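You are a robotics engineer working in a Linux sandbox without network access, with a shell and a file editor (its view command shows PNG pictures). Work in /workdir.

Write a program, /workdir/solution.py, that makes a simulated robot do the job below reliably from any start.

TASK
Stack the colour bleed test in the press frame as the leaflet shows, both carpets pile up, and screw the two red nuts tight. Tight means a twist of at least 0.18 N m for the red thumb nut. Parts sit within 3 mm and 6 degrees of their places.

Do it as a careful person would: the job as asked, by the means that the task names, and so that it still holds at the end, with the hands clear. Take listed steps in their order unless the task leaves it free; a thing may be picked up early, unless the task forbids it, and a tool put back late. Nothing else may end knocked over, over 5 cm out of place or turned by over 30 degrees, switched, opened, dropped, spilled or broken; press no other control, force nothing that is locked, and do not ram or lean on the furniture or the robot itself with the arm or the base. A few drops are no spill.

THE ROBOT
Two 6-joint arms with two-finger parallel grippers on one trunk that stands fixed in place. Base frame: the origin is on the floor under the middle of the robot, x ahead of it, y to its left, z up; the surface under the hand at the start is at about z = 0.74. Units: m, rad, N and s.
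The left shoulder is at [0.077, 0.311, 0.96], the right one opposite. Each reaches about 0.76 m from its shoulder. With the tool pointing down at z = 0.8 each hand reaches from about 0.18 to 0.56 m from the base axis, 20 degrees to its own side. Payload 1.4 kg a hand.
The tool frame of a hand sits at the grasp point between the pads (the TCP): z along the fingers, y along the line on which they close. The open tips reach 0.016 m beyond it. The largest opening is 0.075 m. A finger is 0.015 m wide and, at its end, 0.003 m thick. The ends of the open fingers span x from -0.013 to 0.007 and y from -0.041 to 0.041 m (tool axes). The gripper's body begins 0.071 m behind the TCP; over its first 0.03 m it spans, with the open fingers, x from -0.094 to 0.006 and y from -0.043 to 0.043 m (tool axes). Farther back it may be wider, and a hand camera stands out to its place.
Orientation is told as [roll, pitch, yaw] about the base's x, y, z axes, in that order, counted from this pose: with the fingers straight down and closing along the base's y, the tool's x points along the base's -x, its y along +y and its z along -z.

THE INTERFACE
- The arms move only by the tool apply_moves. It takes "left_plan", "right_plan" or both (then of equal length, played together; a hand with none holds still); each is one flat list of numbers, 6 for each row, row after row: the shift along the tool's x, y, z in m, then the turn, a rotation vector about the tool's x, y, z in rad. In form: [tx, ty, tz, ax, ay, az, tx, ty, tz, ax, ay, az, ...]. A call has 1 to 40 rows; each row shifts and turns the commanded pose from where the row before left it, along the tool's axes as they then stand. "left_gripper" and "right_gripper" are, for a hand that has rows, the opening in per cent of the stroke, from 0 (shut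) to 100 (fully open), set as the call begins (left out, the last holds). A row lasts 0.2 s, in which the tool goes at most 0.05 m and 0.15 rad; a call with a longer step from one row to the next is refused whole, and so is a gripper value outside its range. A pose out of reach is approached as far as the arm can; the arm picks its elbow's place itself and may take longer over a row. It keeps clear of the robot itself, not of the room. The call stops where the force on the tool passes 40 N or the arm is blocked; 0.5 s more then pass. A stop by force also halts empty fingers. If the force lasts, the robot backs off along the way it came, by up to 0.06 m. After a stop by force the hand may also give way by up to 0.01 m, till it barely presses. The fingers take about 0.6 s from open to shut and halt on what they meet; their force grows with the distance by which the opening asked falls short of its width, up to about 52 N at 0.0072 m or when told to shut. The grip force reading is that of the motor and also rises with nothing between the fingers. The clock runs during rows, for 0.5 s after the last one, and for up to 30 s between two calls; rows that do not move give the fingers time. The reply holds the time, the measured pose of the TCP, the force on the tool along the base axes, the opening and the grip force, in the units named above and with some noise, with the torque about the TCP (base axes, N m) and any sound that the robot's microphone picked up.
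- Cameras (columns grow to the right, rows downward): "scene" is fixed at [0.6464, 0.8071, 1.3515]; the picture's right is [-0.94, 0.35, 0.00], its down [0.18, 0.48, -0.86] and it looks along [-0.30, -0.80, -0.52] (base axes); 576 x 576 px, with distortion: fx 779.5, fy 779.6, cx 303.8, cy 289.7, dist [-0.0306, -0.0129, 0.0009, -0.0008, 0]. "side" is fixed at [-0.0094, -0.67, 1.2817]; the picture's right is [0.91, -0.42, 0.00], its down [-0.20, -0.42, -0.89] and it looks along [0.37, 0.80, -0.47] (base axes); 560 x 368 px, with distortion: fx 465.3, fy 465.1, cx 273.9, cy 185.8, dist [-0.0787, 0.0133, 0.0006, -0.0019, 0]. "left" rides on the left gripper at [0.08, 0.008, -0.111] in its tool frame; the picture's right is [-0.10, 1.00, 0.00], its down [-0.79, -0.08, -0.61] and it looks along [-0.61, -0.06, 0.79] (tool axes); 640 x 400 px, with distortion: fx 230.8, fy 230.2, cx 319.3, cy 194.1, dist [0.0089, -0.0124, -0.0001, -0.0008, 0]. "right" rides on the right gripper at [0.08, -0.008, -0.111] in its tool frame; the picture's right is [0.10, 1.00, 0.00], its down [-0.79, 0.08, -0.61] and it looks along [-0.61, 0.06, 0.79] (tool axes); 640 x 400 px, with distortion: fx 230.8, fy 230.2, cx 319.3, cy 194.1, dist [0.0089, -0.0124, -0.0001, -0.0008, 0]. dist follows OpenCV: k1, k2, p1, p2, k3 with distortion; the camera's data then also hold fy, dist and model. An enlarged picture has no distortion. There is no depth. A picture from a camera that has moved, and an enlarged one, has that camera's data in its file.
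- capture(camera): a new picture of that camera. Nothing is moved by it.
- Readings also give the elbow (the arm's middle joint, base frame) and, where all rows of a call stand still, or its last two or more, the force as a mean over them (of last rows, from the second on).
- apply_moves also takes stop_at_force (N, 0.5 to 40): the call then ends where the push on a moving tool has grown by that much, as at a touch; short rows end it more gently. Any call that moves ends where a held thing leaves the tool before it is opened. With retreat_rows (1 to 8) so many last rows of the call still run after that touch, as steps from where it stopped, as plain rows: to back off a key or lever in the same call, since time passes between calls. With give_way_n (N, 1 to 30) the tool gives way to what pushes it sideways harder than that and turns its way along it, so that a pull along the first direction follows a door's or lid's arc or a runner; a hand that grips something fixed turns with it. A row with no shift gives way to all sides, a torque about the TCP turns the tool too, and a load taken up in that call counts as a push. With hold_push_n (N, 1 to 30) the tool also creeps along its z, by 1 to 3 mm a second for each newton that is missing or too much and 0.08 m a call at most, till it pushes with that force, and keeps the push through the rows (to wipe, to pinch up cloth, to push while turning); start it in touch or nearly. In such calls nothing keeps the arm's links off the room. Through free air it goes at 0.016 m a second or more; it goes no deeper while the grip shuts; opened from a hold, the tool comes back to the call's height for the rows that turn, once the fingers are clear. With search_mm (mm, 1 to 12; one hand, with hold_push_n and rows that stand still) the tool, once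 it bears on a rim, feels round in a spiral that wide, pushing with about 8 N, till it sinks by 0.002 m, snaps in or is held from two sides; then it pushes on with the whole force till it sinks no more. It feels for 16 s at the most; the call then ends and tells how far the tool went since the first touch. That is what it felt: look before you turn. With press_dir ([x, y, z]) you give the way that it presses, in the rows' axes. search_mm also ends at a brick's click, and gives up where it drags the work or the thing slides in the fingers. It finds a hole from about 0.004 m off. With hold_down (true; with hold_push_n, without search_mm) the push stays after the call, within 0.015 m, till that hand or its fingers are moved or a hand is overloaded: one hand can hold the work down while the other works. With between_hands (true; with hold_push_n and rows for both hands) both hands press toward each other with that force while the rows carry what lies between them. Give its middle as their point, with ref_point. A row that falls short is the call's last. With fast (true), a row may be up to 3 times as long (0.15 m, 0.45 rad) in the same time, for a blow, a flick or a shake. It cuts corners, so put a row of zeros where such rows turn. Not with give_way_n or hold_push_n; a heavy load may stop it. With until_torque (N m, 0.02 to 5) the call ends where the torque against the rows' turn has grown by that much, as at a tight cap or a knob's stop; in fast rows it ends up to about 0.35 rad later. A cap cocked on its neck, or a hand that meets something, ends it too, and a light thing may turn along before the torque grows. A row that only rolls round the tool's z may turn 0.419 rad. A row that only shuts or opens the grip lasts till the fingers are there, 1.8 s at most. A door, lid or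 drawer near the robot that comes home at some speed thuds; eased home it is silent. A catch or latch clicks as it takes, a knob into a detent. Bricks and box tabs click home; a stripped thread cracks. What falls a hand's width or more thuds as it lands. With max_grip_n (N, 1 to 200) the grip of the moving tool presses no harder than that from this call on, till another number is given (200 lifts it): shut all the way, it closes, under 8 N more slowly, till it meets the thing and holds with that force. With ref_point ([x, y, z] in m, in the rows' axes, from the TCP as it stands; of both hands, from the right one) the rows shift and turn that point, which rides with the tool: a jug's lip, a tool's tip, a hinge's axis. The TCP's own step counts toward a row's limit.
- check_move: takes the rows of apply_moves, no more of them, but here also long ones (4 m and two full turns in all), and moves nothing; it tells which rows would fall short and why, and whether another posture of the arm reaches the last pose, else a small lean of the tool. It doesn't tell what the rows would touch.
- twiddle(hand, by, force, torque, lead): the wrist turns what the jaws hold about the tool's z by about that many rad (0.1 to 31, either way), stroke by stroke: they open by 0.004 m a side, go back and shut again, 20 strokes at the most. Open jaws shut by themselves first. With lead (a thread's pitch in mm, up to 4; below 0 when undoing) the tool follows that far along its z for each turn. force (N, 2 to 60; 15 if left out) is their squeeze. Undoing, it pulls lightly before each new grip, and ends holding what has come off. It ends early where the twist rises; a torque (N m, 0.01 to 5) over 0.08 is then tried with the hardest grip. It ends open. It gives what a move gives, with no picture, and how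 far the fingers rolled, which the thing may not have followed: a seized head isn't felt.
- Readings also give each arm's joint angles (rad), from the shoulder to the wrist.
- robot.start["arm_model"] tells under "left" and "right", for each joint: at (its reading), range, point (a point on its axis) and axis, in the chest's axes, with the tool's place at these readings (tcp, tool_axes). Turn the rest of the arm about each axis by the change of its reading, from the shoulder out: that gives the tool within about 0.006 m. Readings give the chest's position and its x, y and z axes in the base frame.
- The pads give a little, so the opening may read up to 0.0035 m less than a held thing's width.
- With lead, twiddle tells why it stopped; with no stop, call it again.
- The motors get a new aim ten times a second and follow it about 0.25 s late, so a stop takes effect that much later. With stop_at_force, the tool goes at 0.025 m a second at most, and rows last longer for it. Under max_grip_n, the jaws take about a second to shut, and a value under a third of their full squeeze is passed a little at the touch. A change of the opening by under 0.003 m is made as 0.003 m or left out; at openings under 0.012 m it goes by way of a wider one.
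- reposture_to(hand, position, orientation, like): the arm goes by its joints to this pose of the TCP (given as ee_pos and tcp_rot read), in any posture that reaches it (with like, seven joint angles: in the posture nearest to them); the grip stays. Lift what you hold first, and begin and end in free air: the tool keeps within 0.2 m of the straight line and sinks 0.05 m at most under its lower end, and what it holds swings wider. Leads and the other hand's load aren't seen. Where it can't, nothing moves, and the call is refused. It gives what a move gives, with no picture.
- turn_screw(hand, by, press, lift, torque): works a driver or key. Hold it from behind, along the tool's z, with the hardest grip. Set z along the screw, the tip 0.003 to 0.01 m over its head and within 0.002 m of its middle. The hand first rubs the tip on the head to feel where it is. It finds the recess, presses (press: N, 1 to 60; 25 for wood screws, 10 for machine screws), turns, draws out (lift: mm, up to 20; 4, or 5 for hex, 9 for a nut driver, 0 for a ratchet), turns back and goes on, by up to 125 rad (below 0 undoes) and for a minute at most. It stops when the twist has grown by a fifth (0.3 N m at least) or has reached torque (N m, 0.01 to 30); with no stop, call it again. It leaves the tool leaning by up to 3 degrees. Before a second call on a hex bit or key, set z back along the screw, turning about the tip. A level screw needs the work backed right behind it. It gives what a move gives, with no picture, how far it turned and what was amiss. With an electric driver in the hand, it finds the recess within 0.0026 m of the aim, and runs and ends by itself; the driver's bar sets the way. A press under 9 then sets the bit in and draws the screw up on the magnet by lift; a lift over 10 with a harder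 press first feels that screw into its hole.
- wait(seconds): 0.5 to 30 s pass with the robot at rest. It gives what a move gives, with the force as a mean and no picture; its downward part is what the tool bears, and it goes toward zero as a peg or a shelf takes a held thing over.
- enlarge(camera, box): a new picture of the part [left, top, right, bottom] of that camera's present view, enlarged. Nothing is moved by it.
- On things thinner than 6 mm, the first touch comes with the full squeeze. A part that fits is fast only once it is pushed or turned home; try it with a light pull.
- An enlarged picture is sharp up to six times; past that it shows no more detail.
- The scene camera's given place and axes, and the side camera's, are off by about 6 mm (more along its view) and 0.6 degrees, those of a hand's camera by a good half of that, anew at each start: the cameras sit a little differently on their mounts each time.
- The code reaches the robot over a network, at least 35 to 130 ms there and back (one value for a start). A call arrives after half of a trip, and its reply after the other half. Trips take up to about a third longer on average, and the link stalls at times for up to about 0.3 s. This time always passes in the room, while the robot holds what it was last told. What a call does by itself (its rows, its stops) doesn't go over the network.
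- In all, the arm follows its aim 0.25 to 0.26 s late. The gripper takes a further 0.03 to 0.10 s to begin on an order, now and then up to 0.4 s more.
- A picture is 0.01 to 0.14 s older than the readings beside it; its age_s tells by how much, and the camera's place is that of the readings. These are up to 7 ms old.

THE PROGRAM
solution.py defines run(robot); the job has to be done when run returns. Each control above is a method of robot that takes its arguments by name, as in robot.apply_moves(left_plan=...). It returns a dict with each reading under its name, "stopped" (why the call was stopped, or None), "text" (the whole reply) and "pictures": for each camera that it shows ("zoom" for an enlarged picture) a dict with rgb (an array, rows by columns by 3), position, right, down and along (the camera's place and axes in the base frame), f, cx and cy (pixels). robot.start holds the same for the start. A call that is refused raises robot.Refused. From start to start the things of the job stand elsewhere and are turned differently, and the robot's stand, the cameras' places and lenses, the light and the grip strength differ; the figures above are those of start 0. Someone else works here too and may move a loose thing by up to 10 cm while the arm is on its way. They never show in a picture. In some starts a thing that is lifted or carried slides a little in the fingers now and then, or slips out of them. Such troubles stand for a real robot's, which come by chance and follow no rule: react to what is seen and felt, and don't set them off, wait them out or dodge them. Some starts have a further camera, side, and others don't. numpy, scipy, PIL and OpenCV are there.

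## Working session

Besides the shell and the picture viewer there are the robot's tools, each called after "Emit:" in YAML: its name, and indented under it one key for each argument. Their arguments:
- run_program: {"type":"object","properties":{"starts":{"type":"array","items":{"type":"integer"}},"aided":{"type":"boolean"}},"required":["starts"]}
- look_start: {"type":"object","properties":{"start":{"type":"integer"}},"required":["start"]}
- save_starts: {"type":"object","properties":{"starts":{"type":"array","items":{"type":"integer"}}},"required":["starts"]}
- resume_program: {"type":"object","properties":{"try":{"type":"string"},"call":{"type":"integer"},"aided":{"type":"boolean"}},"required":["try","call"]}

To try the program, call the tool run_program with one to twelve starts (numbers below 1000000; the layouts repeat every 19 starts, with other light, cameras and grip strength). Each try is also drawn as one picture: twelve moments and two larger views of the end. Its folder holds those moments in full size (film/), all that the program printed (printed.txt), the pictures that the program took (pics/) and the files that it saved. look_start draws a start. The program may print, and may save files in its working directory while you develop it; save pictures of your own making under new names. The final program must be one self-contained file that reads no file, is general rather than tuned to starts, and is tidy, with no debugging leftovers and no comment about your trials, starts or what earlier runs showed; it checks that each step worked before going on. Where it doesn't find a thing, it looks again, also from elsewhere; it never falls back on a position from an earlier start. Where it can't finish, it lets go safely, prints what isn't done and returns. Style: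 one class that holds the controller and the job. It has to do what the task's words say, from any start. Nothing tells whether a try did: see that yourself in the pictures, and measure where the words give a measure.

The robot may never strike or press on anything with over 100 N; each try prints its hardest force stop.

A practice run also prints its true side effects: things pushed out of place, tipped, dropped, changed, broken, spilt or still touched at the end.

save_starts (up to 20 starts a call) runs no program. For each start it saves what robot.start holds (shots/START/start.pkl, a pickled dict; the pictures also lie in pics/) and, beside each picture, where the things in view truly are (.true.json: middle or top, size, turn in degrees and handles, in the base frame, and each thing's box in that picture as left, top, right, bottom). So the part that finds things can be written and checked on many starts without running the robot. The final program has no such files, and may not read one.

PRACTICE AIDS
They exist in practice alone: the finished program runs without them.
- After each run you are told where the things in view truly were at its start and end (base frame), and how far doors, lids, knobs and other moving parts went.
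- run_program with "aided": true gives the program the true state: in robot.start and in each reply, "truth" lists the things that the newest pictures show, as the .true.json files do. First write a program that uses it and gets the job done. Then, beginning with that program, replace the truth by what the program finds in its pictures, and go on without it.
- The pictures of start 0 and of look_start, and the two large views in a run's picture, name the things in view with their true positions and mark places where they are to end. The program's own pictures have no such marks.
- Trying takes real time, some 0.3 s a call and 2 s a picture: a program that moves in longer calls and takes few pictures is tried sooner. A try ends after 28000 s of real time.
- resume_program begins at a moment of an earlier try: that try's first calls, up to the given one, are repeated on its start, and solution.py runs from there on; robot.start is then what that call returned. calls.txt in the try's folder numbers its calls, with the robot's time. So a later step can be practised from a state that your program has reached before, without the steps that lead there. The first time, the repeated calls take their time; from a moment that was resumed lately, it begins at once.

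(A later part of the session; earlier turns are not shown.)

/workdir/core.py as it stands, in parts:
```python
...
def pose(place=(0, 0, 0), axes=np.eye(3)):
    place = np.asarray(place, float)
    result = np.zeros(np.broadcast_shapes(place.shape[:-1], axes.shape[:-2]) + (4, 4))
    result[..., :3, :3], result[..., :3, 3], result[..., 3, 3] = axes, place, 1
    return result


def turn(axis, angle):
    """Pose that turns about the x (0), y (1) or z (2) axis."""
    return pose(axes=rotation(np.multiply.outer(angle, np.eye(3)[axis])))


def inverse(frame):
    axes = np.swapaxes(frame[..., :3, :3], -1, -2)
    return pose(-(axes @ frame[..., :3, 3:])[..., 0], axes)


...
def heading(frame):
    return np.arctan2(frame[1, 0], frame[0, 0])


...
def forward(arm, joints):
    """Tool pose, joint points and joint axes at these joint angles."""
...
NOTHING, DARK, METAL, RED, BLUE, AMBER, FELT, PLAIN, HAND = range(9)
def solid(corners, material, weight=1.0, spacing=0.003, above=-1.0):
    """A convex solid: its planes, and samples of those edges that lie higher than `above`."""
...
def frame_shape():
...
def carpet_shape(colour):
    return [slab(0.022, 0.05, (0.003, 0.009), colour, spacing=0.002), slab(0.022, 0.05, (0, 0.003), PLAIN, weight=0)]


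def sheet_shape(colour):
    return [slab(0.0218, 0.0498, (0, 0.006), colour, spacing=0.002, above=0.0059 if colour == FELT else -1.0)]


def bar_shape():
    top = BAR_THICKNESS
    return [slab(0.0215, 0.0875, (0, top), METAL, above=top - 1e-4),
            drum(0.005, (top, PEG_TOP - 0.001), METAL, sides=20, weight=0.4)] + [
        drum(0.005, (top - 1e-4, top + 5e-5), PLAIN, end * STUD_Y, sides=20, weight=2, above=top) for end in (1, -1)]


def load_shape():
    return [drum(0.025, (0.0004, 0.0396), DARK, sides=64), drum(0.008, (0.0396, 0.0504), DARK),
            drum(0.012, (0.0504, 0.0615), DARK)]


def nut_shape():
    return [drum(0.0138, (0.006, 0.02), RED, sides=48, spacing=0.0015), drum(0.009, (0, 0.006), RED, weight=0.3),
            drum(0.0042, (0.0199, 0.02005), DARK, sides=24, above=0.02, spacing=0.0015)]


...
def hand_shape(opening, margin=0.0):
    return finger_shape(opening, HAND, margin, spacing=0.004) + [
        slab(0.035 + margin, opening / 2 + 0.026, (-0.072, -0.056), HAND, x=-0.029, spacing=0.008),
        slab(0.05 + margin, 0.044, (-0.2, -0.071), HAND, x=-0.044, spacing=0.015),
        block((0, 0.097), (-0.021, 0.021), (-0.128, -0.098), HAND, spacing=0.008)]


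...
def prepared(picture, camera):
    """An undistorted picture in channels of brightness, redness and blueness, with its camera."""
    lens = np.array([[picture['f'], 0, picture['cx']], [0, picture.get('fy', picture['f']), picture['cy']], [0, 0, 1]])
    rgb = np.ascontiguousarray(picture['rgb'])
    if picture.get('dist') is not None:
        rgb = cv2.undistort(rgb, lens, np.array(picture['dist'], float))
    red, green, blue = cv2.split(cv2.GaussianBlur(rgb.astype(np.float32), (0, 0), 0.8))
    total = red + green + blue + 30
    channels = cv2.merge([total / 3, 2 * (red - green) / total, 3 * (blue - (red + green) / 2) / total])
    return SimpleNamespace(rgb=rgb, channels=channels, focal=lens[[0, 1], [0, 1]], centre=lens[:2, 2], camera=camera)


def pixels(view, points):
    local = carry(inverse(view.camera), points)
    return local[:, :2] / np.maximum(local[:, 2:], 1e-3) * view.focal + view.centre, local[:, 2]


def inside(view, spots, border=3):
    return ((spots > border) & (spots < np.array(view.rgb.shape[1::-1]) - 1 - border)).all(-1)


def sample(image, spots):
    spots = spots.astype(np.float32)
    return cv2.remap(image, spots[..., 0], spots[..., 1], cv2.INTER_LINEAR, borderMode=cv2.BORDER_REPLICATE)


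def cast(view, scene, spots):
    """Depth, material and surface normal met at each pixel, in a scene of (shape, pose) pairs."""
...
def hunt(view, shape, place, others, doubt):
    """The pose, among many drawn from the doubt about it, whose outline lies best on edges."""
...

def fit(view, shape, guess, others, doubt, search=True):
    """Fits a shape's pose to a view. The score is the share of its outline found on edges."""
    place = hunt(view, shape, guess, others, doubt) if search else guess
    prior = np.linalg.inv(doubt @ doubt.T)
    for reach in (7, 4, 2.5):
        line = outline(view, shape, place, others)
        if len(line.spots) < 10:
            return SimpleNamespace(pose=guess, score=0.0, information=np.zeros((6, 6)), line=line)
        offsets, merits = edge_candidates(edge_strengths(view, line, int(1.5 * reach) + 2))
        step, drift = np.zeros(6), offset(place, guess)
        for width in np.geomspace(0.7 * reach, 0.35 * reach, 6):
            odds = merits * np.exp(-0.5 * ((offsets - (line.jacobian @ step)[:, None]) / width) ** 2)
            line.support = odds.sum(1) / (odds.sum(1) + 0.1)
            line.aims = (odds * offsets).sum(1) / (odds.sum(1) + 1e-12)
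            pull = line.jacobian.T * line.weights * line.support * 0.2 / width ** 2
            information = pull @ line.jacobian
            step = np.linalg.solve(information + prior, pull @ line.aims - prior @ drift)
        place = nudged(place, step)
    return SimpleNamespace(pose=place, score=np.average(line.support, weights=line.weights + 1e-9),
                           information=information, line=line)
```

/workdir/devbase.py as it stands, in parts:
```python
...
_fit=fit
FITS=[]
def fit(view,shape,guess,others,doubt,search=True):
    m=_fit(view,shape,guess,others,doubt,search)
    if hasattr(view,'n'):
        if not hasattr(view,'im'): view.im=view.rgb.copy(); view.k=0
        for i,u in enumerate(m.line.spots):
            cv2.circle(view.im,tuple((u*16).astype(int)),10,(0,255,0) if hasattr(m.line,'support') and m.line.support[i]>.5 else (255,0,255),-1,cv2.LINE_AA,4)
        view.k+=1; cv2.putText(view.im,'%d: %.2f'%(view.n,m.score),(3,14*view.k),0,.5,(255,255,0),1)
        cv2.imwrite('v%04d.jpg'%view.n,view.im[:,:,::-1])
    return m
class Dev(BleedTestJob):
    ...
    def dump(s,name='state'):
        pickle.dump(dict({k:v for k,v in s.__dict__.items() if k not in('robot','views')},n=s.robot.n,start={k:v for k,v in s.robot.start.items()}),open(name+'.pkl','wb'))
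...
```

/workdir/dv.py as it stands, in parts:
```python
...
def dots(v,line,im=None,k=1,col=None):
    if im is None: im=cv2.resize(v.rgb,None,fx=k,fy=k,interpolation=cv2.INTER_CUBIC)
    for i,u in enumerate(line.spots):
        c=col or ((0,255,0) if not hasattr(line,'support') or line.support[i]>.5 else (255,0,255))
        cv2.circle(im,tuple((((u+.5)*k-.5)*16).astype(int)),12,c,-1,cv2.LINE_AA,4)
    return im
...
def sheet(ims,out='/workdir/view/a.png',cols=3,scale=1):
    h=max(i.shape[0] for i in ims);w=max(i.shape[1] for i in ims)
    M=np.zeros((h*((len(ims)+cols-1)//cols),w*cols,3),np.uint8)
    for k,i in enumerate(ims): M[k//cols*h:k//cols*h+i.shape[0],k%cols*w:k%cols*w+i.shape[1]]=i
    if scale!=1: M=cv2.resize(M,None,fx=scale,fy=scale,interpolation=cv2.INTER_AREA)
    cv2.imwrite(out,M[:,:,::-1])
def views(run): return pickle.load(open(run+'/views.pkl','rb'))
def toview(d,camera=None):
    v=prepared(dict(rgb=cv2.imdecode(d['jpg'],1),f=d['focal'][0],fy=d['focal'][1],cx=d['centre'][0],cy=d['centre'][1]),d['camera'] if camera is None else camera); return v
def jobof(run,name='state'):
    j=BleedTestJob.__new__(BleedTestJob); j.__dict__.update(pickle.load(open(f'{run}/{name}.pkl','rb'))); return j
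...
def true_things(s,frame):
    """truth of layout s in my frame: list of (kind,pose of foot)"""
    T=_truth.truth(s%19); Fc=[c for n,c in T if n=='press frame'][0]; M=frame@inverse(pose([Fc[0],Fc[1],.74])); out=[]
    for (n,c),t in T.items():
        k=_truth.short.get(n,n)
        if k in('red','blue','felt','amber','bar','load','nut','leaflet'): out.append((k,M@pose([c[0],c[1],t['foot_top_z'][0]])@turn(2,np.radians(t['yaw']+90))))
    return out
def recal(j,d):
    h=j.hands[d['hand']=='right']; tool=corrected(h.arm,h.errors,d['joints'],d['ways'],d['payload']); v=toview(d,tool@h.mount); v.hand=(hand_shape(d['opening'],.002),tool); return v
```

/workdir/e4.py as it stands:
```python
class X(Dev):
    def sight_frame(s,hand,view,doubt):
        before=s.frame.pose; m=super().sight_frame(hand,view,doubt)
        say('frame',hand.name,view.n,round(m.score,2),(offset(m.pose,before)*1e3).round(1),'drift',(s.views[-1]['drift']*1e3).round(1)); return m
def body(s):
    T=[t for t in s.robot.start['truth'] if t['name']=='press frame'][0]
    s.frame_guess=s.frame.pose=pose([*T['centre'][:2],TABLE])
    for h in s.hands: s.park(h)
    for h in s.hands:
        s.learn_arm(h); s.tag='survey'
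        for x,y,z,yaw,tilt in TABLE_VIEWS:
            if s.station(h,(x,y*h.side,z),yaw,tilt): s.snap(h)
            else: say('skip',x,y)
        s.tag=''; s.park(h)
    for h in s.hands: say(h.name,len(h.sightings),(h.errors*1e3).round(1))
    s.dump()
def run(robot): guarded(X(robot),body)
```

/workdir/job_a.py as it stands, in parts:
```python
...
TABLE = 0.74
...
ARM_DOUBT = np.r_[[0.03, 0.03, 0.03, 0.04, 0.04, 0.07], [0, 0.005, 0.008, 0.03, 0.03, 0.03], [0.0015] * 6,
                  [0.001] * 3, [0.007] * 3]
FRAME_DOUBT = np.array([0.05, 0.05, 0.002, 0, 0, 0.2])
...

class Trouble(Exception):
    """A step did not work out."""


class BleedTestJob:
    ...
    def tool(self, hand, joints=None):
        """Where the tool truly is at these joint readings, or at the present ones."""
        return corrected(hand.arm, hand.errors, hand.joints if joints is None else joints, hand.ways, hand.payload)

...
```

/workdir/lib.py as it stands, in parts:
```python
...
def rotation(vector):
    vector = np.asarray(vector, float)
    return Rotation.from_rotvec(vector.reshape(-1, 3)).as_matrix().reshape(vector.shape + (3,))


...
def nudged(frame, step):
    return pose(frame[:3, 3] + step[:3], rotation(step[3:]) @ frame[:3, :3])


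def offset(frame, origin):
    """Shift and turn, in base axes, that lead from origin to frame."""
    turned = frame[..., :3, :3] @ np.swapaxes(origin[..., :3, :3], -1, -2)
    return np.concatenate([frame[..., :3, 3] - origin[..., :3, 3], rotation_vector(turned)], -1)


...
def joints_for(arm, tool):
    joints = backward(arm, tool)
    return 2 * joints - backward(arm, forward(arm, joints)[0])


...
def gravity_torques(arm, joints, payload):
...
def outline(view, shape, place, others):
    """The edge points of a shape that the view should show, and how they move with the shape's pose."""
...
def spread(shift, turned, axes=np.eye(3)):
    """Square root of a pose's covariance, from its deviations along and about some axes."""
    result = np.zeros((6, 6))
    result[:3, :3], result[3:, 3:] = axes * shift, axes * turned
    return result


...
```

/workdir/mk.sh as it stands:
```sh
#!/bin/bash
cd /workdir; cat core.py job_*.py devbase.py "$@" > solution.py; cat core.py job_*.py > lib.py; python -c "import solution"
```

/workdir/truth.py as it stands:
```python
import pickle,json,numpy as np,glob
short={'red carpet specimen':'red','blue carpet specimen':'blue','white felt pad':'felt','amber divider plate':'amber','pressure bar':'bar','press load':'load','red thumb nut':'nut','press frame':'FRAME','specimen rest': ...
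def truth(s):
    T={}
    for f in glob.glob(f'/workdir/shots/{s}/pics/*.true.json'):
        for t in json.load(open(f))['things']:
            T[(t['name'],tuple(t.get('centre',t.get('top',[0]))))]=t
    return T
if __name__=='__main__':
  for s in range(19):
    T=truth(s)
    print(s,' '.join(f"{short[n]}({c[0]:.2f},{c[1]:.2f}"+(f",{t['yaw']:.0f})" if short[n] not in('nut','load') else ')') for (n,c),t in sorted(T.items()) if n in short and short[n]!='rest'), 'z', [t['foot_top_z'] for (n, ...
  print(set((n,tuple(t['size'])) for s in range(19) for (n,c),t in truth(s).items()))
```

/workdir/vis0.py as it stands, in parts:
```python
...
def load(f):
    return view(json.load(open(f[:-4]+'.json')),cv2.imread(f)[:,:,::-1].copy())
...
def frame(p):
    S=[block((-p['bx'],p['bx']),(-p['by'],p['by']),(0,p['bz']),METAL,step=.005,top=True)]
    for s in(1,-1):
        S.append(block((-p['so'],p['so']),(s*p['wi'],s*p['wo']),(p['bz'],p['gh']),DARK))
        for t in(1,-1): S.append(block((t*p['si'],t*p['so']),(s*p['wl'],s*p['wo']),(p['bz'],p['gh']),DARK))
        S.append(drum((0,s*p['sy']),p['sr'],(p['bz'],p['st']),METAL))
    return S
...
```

```bash
cd /workdir && cat >> core.py <<'E'


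def tints(view, spots):
    """Logarithmic brightness, redness and blueness at some pixels."""
    logs = np.log(sample(cv2.GaussianBlur(view.rgb.astype(np.float32), (0, 0), 1), spots[None, :1] if spots.size < 4
                         else spots.reshape(-1, 1, 2)[:32000]) + 8)
    return logs
E
python - <<'E'
s=open('/workdir/core.py').read()
s=s[:s.index("def tints(")]
s=s.replace('''    return SimpleNamespace(rgb=rgb, channels=channels, focal=lens[[0, 1], [0, 1]], centre=lens[:2, 2], camera=camera)''',
'''    tints = cv2.merge([np.log(total / 3), np.log((red + 8) / (green + 8)), np.log((blue + 8) / (green + 8))])
    return SimpleNamespace(rgb=rgb, channels=channels, tints=tints, focal=lens[[0, 1], [0, 1]], centre=lens[:2, 2],
                           camera=camera)''')
s=s.replace('''def fit(view, shape, guess, others, doubt, search=True):
    """Fits a shape's pose to a view. The score is the share of its outline found on edges."""
    place = hunt(view, shape, guess, others, doubt) if search else guess
''','''def fit(view, shape, guess, others, doubt):
    """Fits a shape's pose to a view. The score is the share of its outline found on edges."""
    place = hunt(view, shape, guess, others, doubt)
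''')
s+='''GRID_STEP = 0.003
GRID = np.stack(np.meshgrid(np.arange(0.13, 0.8, GRID_STEP), np.arange(-0.48, 0.48, GRID_STEP), indexing='ij'), -1)


def top_view(view, height):
    """A view's tints on a level grid at some height, and where on the grid they can be seen."""
    spots, depth = pixels(view, np.c_[GRID.reshape(-1, 2), np.full(GRID[..., 0].size, height)])
    spots, depth = spots.reshape(GRID.shape), depth.reshape(GRID.shape[:2])
    if not hasattr(view, 'free'):
        coarse = np.stack(np.meshgrid(*(np.arange(2, size, 4) for size in view.rgb.shape[1::-1])), -1)
        hidden = cast(view, view.blinds, coarse.reshape(-1, 2))[1].reshape(coarse.shape[:2]) == HAND
        view.free = cv2.resize(1 - cv2.dilate(hidden.astype(np.float32), None), view.rgb.shape[1::-1])
    return sample(view.tints, spots), inside(view, spots) & (depth > 0.02) & (sample(view.free, spots) > 0.9)


def likeness(tints, colour):
    return np.exp(-0.5 * (((tints - colour[0]) / colour[1]) ** 2).sum(-1) ** 2 / 4)


def oblong_probes(half_width, half_length):
    """Probe points within an oblong, and in a group outside each of its sides."""
    marks = np.linspace(-1, 1, 5)
    inner = [(x * (half_width - 0.005), y * (half_length - 0.006)) for x in marks[::2] for y in marks]
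    outer = [[(side * (half_width + 0.007), 0.8 * half_length * mark) for mark in marks] for side in (1, -1)] + [
        [(0.7 * half_width * mark, side * (half_length + 0.007)) for mark in marks] for side in (1, -1)]
    return np.array(inner), np.array(outer), np.radians(np.arange(-90, 90, 4))


def ring_probes(inner_radius, outer_radius):
    ring = np.stack([np.cos(np.arange(16) * np.pi / 8), np.sin(np.arange(16) * np.pi / 8)], 1)
    return ring * inner_radius, ring[None] * outer_radius, np.zeros(1)


def candidates(views, kind, foot, count=4):
    """The places where the views, laid over each other, best show a kind of thing standing at some height."""
    total, weight = np.zeros(GRID.shape[:2]), np.full(GRID.shape[:2], 1e-6)
    for view in views:
        tints, seen = top_view(view, foot + kind.top)
        share = seen / (((GRID - view.camera[:2, 3]) ** 2).sum(-1) + 0.05) ** 2
        total, weight = total + share * likeness(tints - view.table, kind.colour), weight + share
    merged = np.where(weight > 1e-3, total / weight, 0.3).astype(np.float32)
    cells = np.argwhere(cv2.blur(merged * (weight > 1e-3), (7, 7)) > 0.35)[:, ::-1]
    cells = cells[::1 + len(cells) // 30000]
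    if not len(cells):
        return []
    inner, outer, yaws = kind.probes
    scores = []
    for yaw in yaws:
        values = [sample(merged, cells[:, None] + (points @ turn(2, yaw)[:2, :2].T)[:, ::-1] / GRID_STEP).mean(1)
                  for points in [inner, *outer]]
        scores.append(values[0] - 0.5 * np.max(values[1:], 0) - 0.5 * np.mean(values[1:], 0))
    places, best, found = GRID[cells[:, 1], cells[:, 0]], np.max(scores, 0), []
    while len(found) < count and best.max() > 0.25:
        i = best.argmax()
        found.append((best[i], pose([*places[i], foot]) @ turn(2, yaws[np.argmax(scores, 0)[i]])))
        best = np.where(np.linalg.norm(places - places[i], axis=1) < 0.027, 0, best)
    return found
'''
open('/workdir/core.py','w').write(s)
s=open('/workdir/job_a.py').read()
s=s.replace("\n\nclass Trouble",'''REST_TOP = 0.012


def kind(name, shape, colour, latitude, top, probes, **more):
    return SimpleNamespace(name=name, shape=shape, colour=np.array([colour, latitude]), top=top, probes=probes, **more)


PAD_PROBES = oblong_probes(0.022, 0.05)
FRAME = kind('press frame', frame_shape(), (-0.3, -0.06, 0.16), (1.1, 0.07, 0.055), 0.014, oblong_probes(0.042, 0.09))
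LEAFLET = kind('leaflet', [solid([(x, y, z) for x, z in ((0, 0), (0.193, 0.265), (0.193, 0)) for y in (-0.6, 0.6)], PLAIN,
                                 spacing=0.05)], (0.25, -0.06, 0.12), (0.4, 0.07, 0.05), 0.0,
               (np.array([(x, y) for x in (0.003, 0.009) for y in np.linspace(-0.18, 0.18, 13)]),
                np.array([[(-0.005, y) for y in np.linspace(-0.18, 0.18, 13)]]), np.radians(np.arange(-24, 25, 1.5))))
RED_CARPET = kind('red carpet', carpet_shape(RED), (-0.8, 0.55, 0.16), (0.45, 0.2, 0.09), 0.009, PAD_PROBES)
BLUE_CARPET = kind('blue carpet', carpet_shape(BLUE), (-0.7, -0.17, 0.53), (0.5, 0.12, 0.16), 0.009, PAD_PROBES)
FELT_PAD = kind('white felt', sheet_shape(FELT), (0.3, -0.06, 0.125), (0.3, 0.07, 0.045), 0.006, PAD_PROBES)
AMBER_PLATE = kind('amber plate', sheet_shape(AMBER), (-0.12, 0.17, -0.85), (0.45, 0.15, 0.3), 0.006, PAD_PROBES)
BAR = kind('pressure bar', bar_shape(), (0.15, -0.07, 0.17), (0.45, 0.07, 0.06), 0.008, oblong_probes(0.022, 0.088))
LOAD = kind('press load', load_shape(), (-0.95, -0.06, 0.16), (0.4, 0.09, 0.1), 0.04, ring_probes(0.018, 0.034))
NUT = kind('thumb nut', nut_shape(), (-0.4, 0.78, 0.04), (0.45, 0.28, 0.1), 0.02, ring_probes(0.009, 0.021))


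class Trouble''')
open('/workdir/job_a.py','w').write(s)
s=open('/workdir/devbase.py').read()
s=s.replace("def fit(view,shape,guess,others,doubt,search=True):\n    m=_fit(view,shape,guess,others,doubt,search)","def fit(view,*a,**k):\n    m=_fit(view,*a,**k)")
open('/workdir/devbase.py','w').write(s)
E
./mk.sh e4.py; cat > t13.py <<'E'
from dv import *
np.set_printoptions(precision=1)
K=dict(red=RED_CARPET,blue=BLUE_CARPET,felt=FELT_PAD,amber=AMBER_PLATE,bar=BAR,load=LOAD,nut=NUT,leaflet=LEAFLET)
def table(v):
    t,seen=top_view(v,TABLE); seen&=(GRID[...,0]>.28)&(GRID[...,0]<.5)&(abs(GRID[...,1])<.33); return np.median(t[seen],0)
for run in sorted(glob.glob('runs/010_*')):
    s=int(run.split('start')[1]); j=jobof(run); T=true_things(s,j.frame.pose); V=[]; t0=time.time(); fr=[]
    for d in views(run):
        if d['full']:
            v=recal(j,d); v.blinds=[v.hand]+j.furniture[1:]; v.table=table(v); V.append(v)
            h=j.hands[d['hand']=='right']; tool=forward(h.arm,d['joints'])[0]; u=toview(d,tool@h.stated_mount); u.blinds=[(hand_shape(.075,.006),tool)]+j.furniture[1:]; u.table=table(u)
            c=candidates([u],FRAME,TABLE); fr.append(''.join('%s%d'%('+' if np.linalg.norm(p[:2,3]-j.frame.pose[:2,3])<.045 else '-',sc*10) for sc,p in c) or '.')
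    out=[]
    for k,kd in K.items():
        c=candidates(V,kd,TABLE+(REST_TOP if kd.probes is PAD_PROBES else 0)); tr=[p for n,p in T if n==k]
        if k=='leaflet': out.append('leaf %.2f %.3f %.0f'%(c[0][0],c[0][1][0,3],np.degrees(heading(c[0][1])))+(' (%.0f,%.0f)'%((inverse(tr[0])@c[0][1])[0,3]*1e3,np.degrees(heading(tr[0]))) if tr else '')); continue
        e=[min(np.linalg.norm(p[:2,3]-q[:2,3]) for q in tr)*1e3 if tr else -1 for sc,p in c]
        out.append(k+':'+','.join('%d/%s'%(sc*100,'%.0f'%x if x<20 else 'X') for (sc,p),x in zip(c,e)))
    print(s,' '.join(out),'|',' '.join(fr),round(time.time()-t0,1))
E
python t13.py
```

```text
0 red:85/9,25/X blue:84/4 felt:79/2,78/5,34/X,33/X amber:89/2 bar:58/7,40/X,40/X,38/X load:85/7,63/X,29/X,26/X nut:90/4,69/3,48/X,41/X leaf 0.78 0.559 4 | -3-3+3-2 +5-4-4-3 -6-5+3-3 +4-3+3-3 +4+3-3-3 +7-3-3-3 +9-5-4-4 +3-3-3-3 6.2
1 red:70/4 blue:86/6,25/X felt:62/5,55/5,34/X,32/X amber:85/7,27/X,26/X bar:87/0,35/X,32/X,31/X load:66/1,52/X,50/X,49/X nut:88/4,86/6,33/X leaf 0.62 0.634 -4 | -5-5-3-3 -4+4-4-3 +5+5-3+2 -5-4-3-3 -5-4-3-3 +8-4-4-3 +6-5-4-4 -3-3-3-3 5.3
12 red:87/4 blue:92/4 felt:98/6,97/4,37/X,33/X amber:91/3,25/X bar:80/3,53/X,48/X,46/X load:86/5,62/X,53/X,37/X nut:85/5,79/2,39/X,35/X leaf 0.86 0.493 0 (-94,-0) | -5-4-4-3 -4-3+3-3 -5+4-3-3 -3-3-3-3 -5-4+4-4 +5-3-3-2 +6-6-2+2 +4+3-3-2 7.5
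15 red:76/4 blue:84/6,25/X felt:87/7,86/7,35/X,30/X amber:84/8 bar:91/6,52/X,52/X,50/X load:55/13,51/X,47/X,43/X nut:81/5,72/4,41/X,32/X leaf 0.68 0.724 3 | -4-3-3-3 +6-4+4-3 +6+5-3-2 -5-4-4-3 -6-5-3-2 +6-4-4-3 +6-4-4-3 -3-3-2-2 4.4
2 red:72/9 blue:84/4,26/X felt:86/8,76/12,33/X,30/X amber:76/4,30/X bar:88/2,49/X,48/X,46/X load:61/4,54/X,49/X,44/X nut:89/1,86/3 leaf 0.64 0.688 6 | -6-6-3-2 +8-3-3-3 +6-5-5+3 -4-3-3-3 -4-2-2-2 +8-4-4+3 +4+4-3+2 -5-5-3-3 3.3
3 red:85/2,25/X blue:91/4,25/X felt:95/3,93/4,40/X,37/X amber:87/3,26/X bar:93/1,49/X,47/X,43/X load:82/3,69/X,53/X,38/X nut:84/2,81/1,66/X,39/X leaf 0.95 0.586 -3 (-91,-3) | -3-3-3-3 +6-4-3-3 +7+5+3-3 -4-3-2-2 -3-3-3-3 +9+5-4-3 +4-4-3-3 -3-3-2-2 5.3
4 red:92/1 blue:88/4 felt:95/2,93/2,41/X,39/X amber:85/2 bar:89/2,53/X,49/X,49/X load:80/6,55/X,35/X,34/X nut:87/2,73/3,49/X,39/X leaf 0.92 0.523 -3 (-94,-4) | -4-4+3-3 +5-3-3-3 +5-5+3-3 +4+3+3-3 -6-4+4-4 +7+4-2+2 +9-6-5+5 +4-3+3+2 7.0
5 red:84/12 blue:87/7,25/X felt:87/11,66/5,39/X,33/X amber:82/9 bar:78/3,48/X,41/X,40/X load:90/6,67/X,58/X,33/X nut:92/6,76/1,58/X,48/X leaf 0.69 0.550 3 (-94,4) | -5-5-4-4 -5-3-3+3 +6-6-5-4 +4-3-3-3 -4-4-4-3 -7-4-3-3 -6-4+3-3 -3-3-3+2 6.7
6 red:89/1 blue:81/5,25/X,25/X felt:97/0,94/2,35/X,33/X amber:81/5,25/X bar:91/3,53/X,51/X,50/X load:75/3,56/X,34/X,30/X nut:82/3,75/5,40/X,30/X leaf 0.91 0.580 6 | -5-4-3-3 +6-3-3-3 +3-3+3-3 +4-3+3-3 -5-5-4-3 +5+4-3-3 +7+5-3-3 +3+2-2-2 5.7
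7 red:80/5 blue:80/10 felt:86/6,84/7,33/X,32/X amber:83/12,25/X bar:91/6,49/X,49/X,46/X load:87/8,62/X,49/X,48/X nut:87/8,69/7,51/X,34/X leaf 0.73 0.658 -3 | -5-5-3-2 +8-4-4-4 +6+3+2-2 -5-5-4-3 -6-5-4-3 +7+4-3-3 -6-5-4+4 -3-3-3-3 5.2
8 red:82/4,25/X blue:69/5,25/X felt:87/6,84/5,37/X,29/X amber:76/10 bar:81/5,44/X,44/X,41/X load:65/1,53/X,50/X,45/X nut:69/15,62/5,34/X,27/X leaf 0.59 0.688 6 | -5-5-2-2 +7+4-3-3 +6+4-2-2 -5-5-3-3 -5-5-3-3 +7-3-3-3 +7+3-3-3 -3-2-2-2 5.1
9 red:92/4 blue:73/5 felt:96/1,93/3,36/X,33/X amber:75/6,25/X bar:84/3,54/X,51/X,50/X load:73/3,54/X,36/X,35/X nut:71/7,68/6,40/X leaf 0.74 0.598 -4 (-97,-3) | -5-5-3-2 +6-3-3-3 -3-3+3-3 +5+3+3-3 -4-4+4-3 +6-3-3-2 +8+5-4-4 +3-3-2 5.4
```

```bash
cd /workdir && cut -c1-150 runs/010_start5/out.txt; cat > t14.py <<'E'
from dv import *
np.set_printoptions(precision=1)
K=dict(red=RED_CARPET,blue=BLUE_CARPET,felt=FELT_PAD,amber=AMBER_PLATE,bar=BAR,load=LOAD,nut=NUT)
ims=[]
for run in['runs/010_start5']:
    s=int(run.split('start')[1]); j=jobof(run); T=true_things(s,j.frame.pose)
    for d in views(run):
        if d['full']:
            v=recal(j,d); m=fit(v,FRAME.shape,j.frame.pose,[v.hand],spread([.005]*3,[.015]*3)); print(d['hand'],d['drift']*1e3,round(m.score,2),offset(m.pose,j.frame.pose)*1e3); im=v.rgb.copy()
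            for k,p in T+[('f',j.frame.pose)]:
                if k!='leaflet': dots(v,outline(v,K.get(k,FRAME).shape,p,[v.hand]),im)
            ims.append(im[:260])
sheet(ims,cols=2)
E
rm view/a.png; python t14.py
```

```text
frame left 4 0.86 [  4.5 -29.7   8.1 -62.7 -60.3  17. ] drift [ 0.1  0.6  0.  -0.8 -0.3 -0. ]
frame left 7 0.84 [  0.7   0.7   0.3   1.4 -11.5   1.4] drift [ 0.2 -0.6 -0.2 -1.8  0.6 -1.6]
frame left 10 0.83 [-1.6  4.8 -0.9  1.3 -0.3 -2.4] drift [ 0.7  0.8 -0.2 -1.2 -0.   2.5]
frame left 13 0.87 [ 1.7 -4.   2.7 -8.4  0.5  2.1] drift [-0.4  1.8 -1.1  4.9  3.7  0.4]
frame left 15 0.83 [-13.6  12.9 -10.   -4.6  18.6   1.5] drift [ 2.1 -0.5  2.1 -4.1 -4.7 -0.7]
frame left 17 0.85 [ 0.4 -5.1  4.3 -4.4  4.1  4. ] drift [ 0.4 -0.  -0.3  3.7  1.  -4.2]
frame left 19 0.84 [  9.2  -2.5   5.   -8.1 -22.2  -1.4] drift [ 0.9  1.3 -0.5  0.2 -0.8  0.1]
frame left 21 0.86 [ 2.5  0.1  1.8  2.  -2.6 -0.3] drift [ 1.5  1.2 -0.3  4.6  1.4  0.9]
frame right 32 0.84 [  5.1 -20.6   6.5 -45.4  71.4  28.5] drift [-0.2 -0.2  0.1  0.7 -0.   0.3]
frame right 35 0.84 [-1.1 -1.   0.5 -2.8  0.1  2.9] drift [-0.3  0.2  0.1  0.2 -0.  -0.2]
frame right 38 0.84 [ 0.5 -2.6 -2.6 -2.  10.7 -7.5] drift [ 0.1 -0.1 -0.1 -2.   0.3  0. ]
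frame right 41 0.86 [ 0.2  2.9 -1.3  3.1  5.1  2.1] drift [-0.2 -0.5  0.1 -1.6 -0.7  0.4]
frame right 43 0.29 [  2.3   6.3  -5.1 -22.6   5.4   4.2] drift [-2.7 -2.2 -2.7 -8.1  6.5 -0. ]
frame right 45 0.84 [ 1.6  2.4  3.  12.5  4.2  2.7] drift [ 0.4 -0.4  0.1 -1.6 -2.5 -0.4]
frame right 47 0.85 [2.7 3.8 0.2 9.8 3.3 0.7] drift [ 0.1  0.1 -0.3 -1.1 -3.6 -0.9]
frame right 49 0.84 [-1.8 -0.7 -0.6  0.5 11.9 -1.4] drift [ 0.3 -0.2 -0.2 -1.2 -3.  -0.6]
left 8 [-69.7 -27.5 -15.2  90.7  15.1 -31.2   0.    4.1   1.2 -58.1  23.7  -1.1   2.9   1.4  -1.   -3.2   1.2   0.   -0.1  -1.4  -0.4  10.9   4.7   3.
right 7 [ 55.9  -1.8  22.8 -82.8   3.8  29.8   0.    0.8  -5.5   2.4  28.2   0.9   3.8  -1.5  -0.   -0.9   0.7   1.4   0.2   0.    0.2  -0.1  -2.    0
real 82 cpu 4 sim 83.0 calls 58
left [-0.   0.2  0.2 -1.2  0.7 -0.5] 0.84 [-10.9   1.5   1.   -6.3   8.6  -1.8]
left [-0.   0.  -0.1 -1.6 -0.5 -1.4] 0.86 [  2.5   2.   -0.1  -3.1 -14.6   1. ]
left [-0.   0.3 -0.8  2.1  0.1 -2.5] 0.84 [ 3.9 -1.5  2.7 -5.5 -3.3  3.4]
left [ 1.   1.4 -0.2  3.8 -0.   0.7] 0.85 [-8.6  2.9 -0.7  8.3 -1.8 -2.4]
right [-0.4  0.1 -0.1 -0.5 -0.1  1.5] 0.8 [-5.5 -3.6 -5.1  9.8  4.8  6.9]
right [-0.2 -0.3 -0.1  0.3  1.4 -2. ] 0.85 [-1.8 -2.1 -5.1 -3.   7.3  2.4]
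right [ 0.1 -0.3 -0.1 -2.5 -2.  -0.7] 0.83 [ 1.2 -0.9 -1.7  9.   0.7 -1.7]
right [ 0.3 -0.4 -0.2  0.  -3.   1. ] 0.8 [-0.4 -2.  -6.5  1.5 -2.3 -0.3]
```

View /workdir/view/a.png

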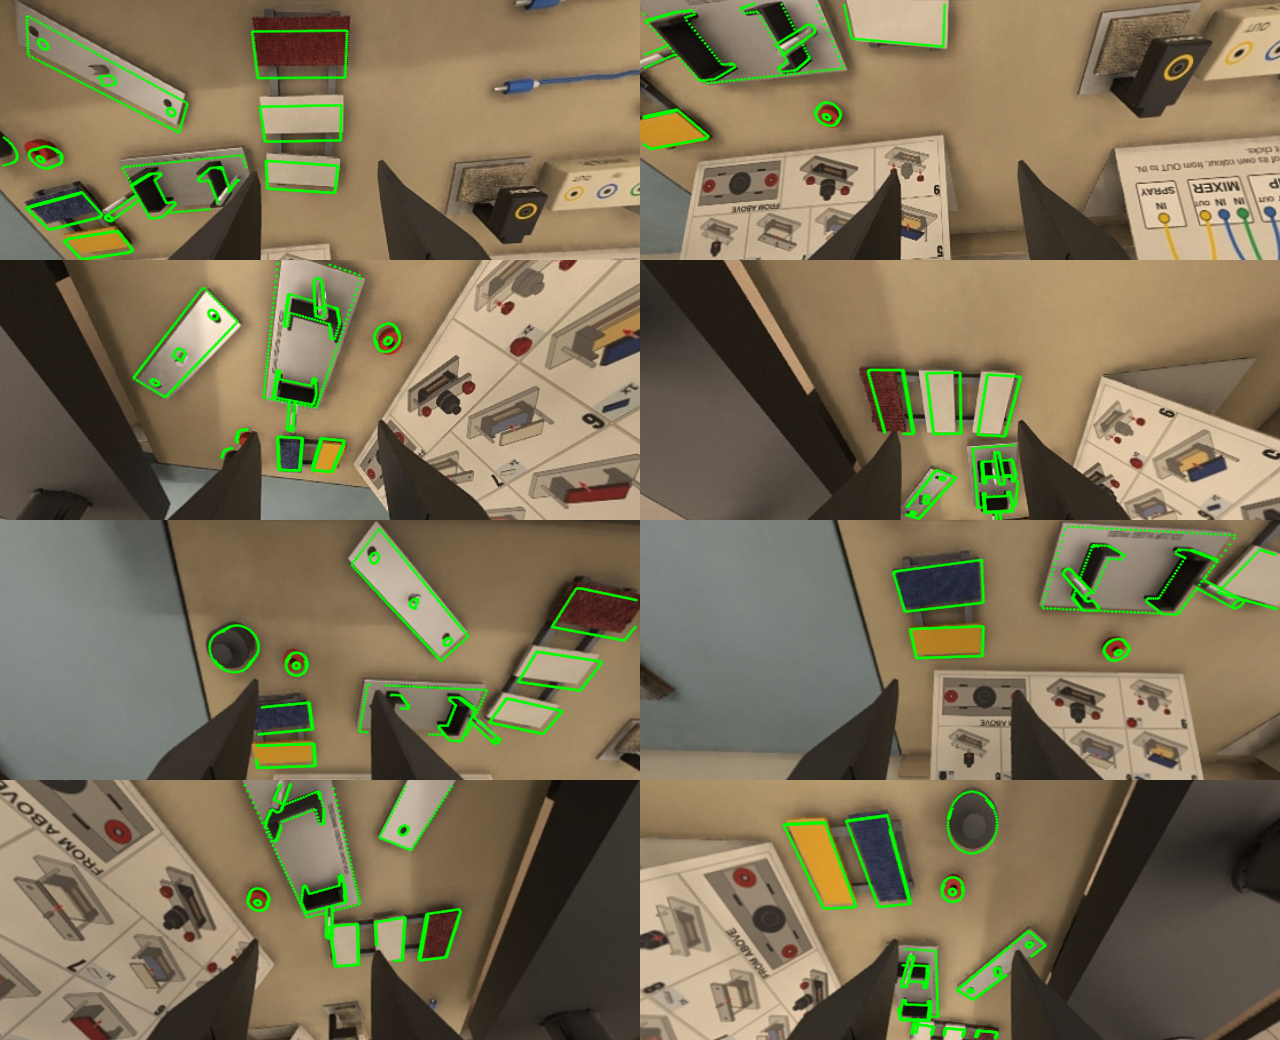

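```bash
cd /workdir && cat > t15.py <<'E'
from dv import *
D={}
for run in sorted(glob.glob('runs/010_*')):
    s=int(run.split('start')[1]); j=jobof(run); D[s]=(j,[[],[]])
    for d in views(run):
        i=int(d['hand']=='right'); h=j.hands[i]; v=recal(j,d)
        m=fit(v,FRAME.shape,j.frame.pose,[v.hand]+j.furniture[1:],spread([.006]*3,[.015]*3))
        m=fit(v,FRAME.shape,m.pose,[v.hand]+j.furniture[1:],spread([.003]*3,[.01]*3))
        if m.score>.72 and len(m.line.spots)>200 and not(D[s][1][i] and np.allclose(D[s][1][i][-1][0],d['joints'],atol=.01)):
            cov=np.linalg.inv(m.information+np.eye(6))+np.diag([.0003**2]*3+[.002**2]*3)
            q2=joints_for(h.arm,nudged(forward(h.arm,d['joints'])[0],d['drift']))
            D[s][1][i].append((d['joints'],q2,d['ways'],inverse(v.camera)@m.pose,np.linalg.inv(np.linalg.cholesky(cov)),d['full']))
pickle.dump(D,open('cal1.pkl','wb'))
E
python t15.py; cat > t16.py <<'E'
from dv import *
import copy
np.set_printoptions(precision=1)
D=pickle.load(open('cal1.pkl','rb'))
names=dict(z=6,f=6,b=6,seat=6,base=6,ln=3,gain=6,s1=6,c1=6,s2=6,c2=6,quad=6)
ix={};n=0
for k,v in names.items(): ix[k]=slice(n,n+v); n+=v
def model(arm,x,q,w):
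    g={k:x[...,v] for k,v in ix.items()}; dq=q-[.4,.7,1.3,.8,1.5,0]
    qq=q+g['z']+g['f']*gravity_torques(arm,q,0.)-g['b']*w+g['gain']*dq+g['s1']*np.sin(q)+g['c1']*np.cos(q)+g['s2']*np.sin(2*q)+g['c2']*np.cos(2*q)+g['quad']*dq**2
    T,P,A=forward(arm,qq); p=arm.points[0]
    sh=sum(g['ln'][...,i,None]*(P[...,i+2,:]-P[...,i+1,:])/np.linalg.norm(P[...,i+2,:]-P[...,i+1,:],axis=-1,keepdims=True) for i in range(3))
    return pose(p+g['base'][...,:3],rotation(g['base'][...,3:]))@pose(-p)@pose(sh)@T@pose(g['seat'][...,:3],rotation(g['seat'][...,3:]))
def go(j,S,sig,use=1):
    Dd=np.r_[FRAME_DOUBT,sig,sig]; act=np.flatnonzero(Dd); u=np.zeros(len(Dd))
    def res(U):
        X=U*Dd; out=[];raw=[]
        for i,h in enumerate(j.hands):
            a=list(map(np.array,zip(*S[i]))); F=pose(j.frame.pose[:3,3]+X[:,:3],rotation(X[:,3:6])@j.frame.pose[:3,:3])
            r=offset(model(h.arm,X[:,None,6+i*n:6+(i+1)*n],a[use],a[2])@h.mount@a[3],F[:,None]); raw.append(r[0]); out.append((a[4]@r[...,None]).reshape(len(U),-1))
        return np.hstack(out),np.vstack(raw)
    for it in range(3):
        r,raw=res(u+np.vstack([0*u,1e-3*np.eye(len(u))[act]])); J=(r[1:]-r[0])/1e-3; H=J@J.T+np.eye(len(act)); u[act]-=np.linalg.solve(H,J@r[0]+u[act])
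    r,raw=res(u[None]); return (u*Dd)[6:].reshape(2,n),(r**2).sum()+(u**2).sum(),np.linalg.slogdet(H)[1],raw
base=np.zeros(n); base[:24]=ARM_DOUBT
def test(name,ch,use=1,base=base):
    sig=base.copy()
    for k,v in ch.items(): sig[ix[k]]=v
    R=[go(j,S,sig,use) for j,S in D.values()]; X=np.vstack([r[0] for r in R])*1e3; raw=np.vstack([r[3] for r in R])
    print(name,'cost',[round(r[1]) for r in R],'evid',round(np.mean([r[1]+r[2] for r in R])),np.sqrt((raw**2).mean(0))*1e3,*[f'\n      {k} {X[:,ix[k]].mean(0)} {X[:,ix[k]].std(0)}' for k in ch]); return R
if __name__=='__main__':
    print([[len(a) for a in S] for j,S in D.values()])
    test('old joints',{},0); test('base',{})
    for k,v in dict(f=[0,.01,.02,.06,.06,.06],b=.004,seat=[.005]*3+[.01]*3,base=[.005]*3+[.02]*3,ln=.004,gain=.03).items(): test(k,{k:v})
    test('sin1',dict(s1=.03,c1=.03)); test('sin2',dict(s2=.015,c2=.015))
E
python t16.py
```

```text
[[13, 12], [8, 10], [12, 13], [8, 10], [8, 13], [10, 13], [13, 12], [12, 12], [13, 11], [10, 9], [10, 9], [13, 11]]
old joints cost [2032, 208, 377, 187, 99, 212, 255, 1374, 226, 115, 191, 271] evid 685 [0.9 1.1 1.5 7.6 6.7 3.2]
base cost [1599, 144, 357, 104, 124, 175, 236, 904, 168, 117, 187, 238] evid 586 [0.8 1.  1.3 7.3 6.4 2.9]
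f cost [1581, 138, 351, 103, 121, 172, 231, 873, 165, 114, 182, 230] evid 589 [0.8 1.  1.3 7.4 6.5 2.9] 
      f [ 0.   2.  -3.1 20.3 39.8  0.5] [ 0.   1.2 10.2 26.  20.6 13.4]
b cost [1570, 118, 344, 92, 116, 168, 229, 862, 159, 105, 173, 234] evid 593 [0.8 1.  1.3 7.3 6.4 3. ] 
      b [ 2.8  0.6  0.  -0.3  1.4  0.8] [0.6 1.2 1.1 2.2 0.6 1.7]
seat cost [1569, 141, 349, 99, 119, 171, 235, 868, 163, 111, 178, 234] evid 595 [0.8 1.  1.3 7.5 6.4 2.9] 
      seat [-0.1  0.   1.3 -0.2  0.7  0. ] [1.  1.3 2.5 4.9 4.8 0.7]
base cost [1522, 110, 239, 59, 100, 86, 112, 592, 88, 67, 57, 106] evid 506 [0.7 0.9 1.1 5.6 4.9 2.4] 
      base [ -0.    0.   -0.7  -3.  -12.4  -0.4] [1.3 1.6 3.1 6.1 5.7 5.7]
ln cost [1449, 115, 324, 101, 117, 156, 222, 835, 157, 89, 182, 223] evid 568 [0.7 0.9 1.2 6.7 5.9 2.9] 
      ln [-0.8 -0.6 -2. ] [2.  1.5 3. ]
gain cost [1351, 119, 298, 90, 105, 126, 205, 815, 113, 95, 162, 207] evid 575 [0.7 0.9 1.1 6.8 6.  3. ] 
      gain [ -5.   -0.3  -2.8  -3.9 -15.1   0.6] [ 4.1 22.5  9.5 11.1  7.8  1.4]
sin1 cost [1368, 101, 247, 79, 94, 108, 175, 564, 102, 78, 151, 189] evid 563 [0.6 0.9 1.2 6.5 5.7 3. ] 
      s1 [-9.3 16.2 -4.2 -3.8  8.5  0.8] [ 5.8 12.1 19.7 30.2 19.2  1.5] 
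      c1 [-3.1 10.4  2.5  4.9 16.5  1.9] [ 6.   8.5  7.6 18.4  7.4  4.4]
sin2 cost [1257, 92, 246, 72, 89, 105, 163, 530, 101, 72, 143, 177] evid 552 [0.6 1.  1.2 6.3 5.7 3. ] 
      s2 [-3.9  6.5  0.2 -0.8  9.6  1.1] [ 2.7 16.9  5.9  9.2  4.2  1.1] 
      c2 [ 2.1  1.8  2.   4.4 -3.7  0.1] [ 2.6 14.   5.9  9.2  7.1  2. ]
```

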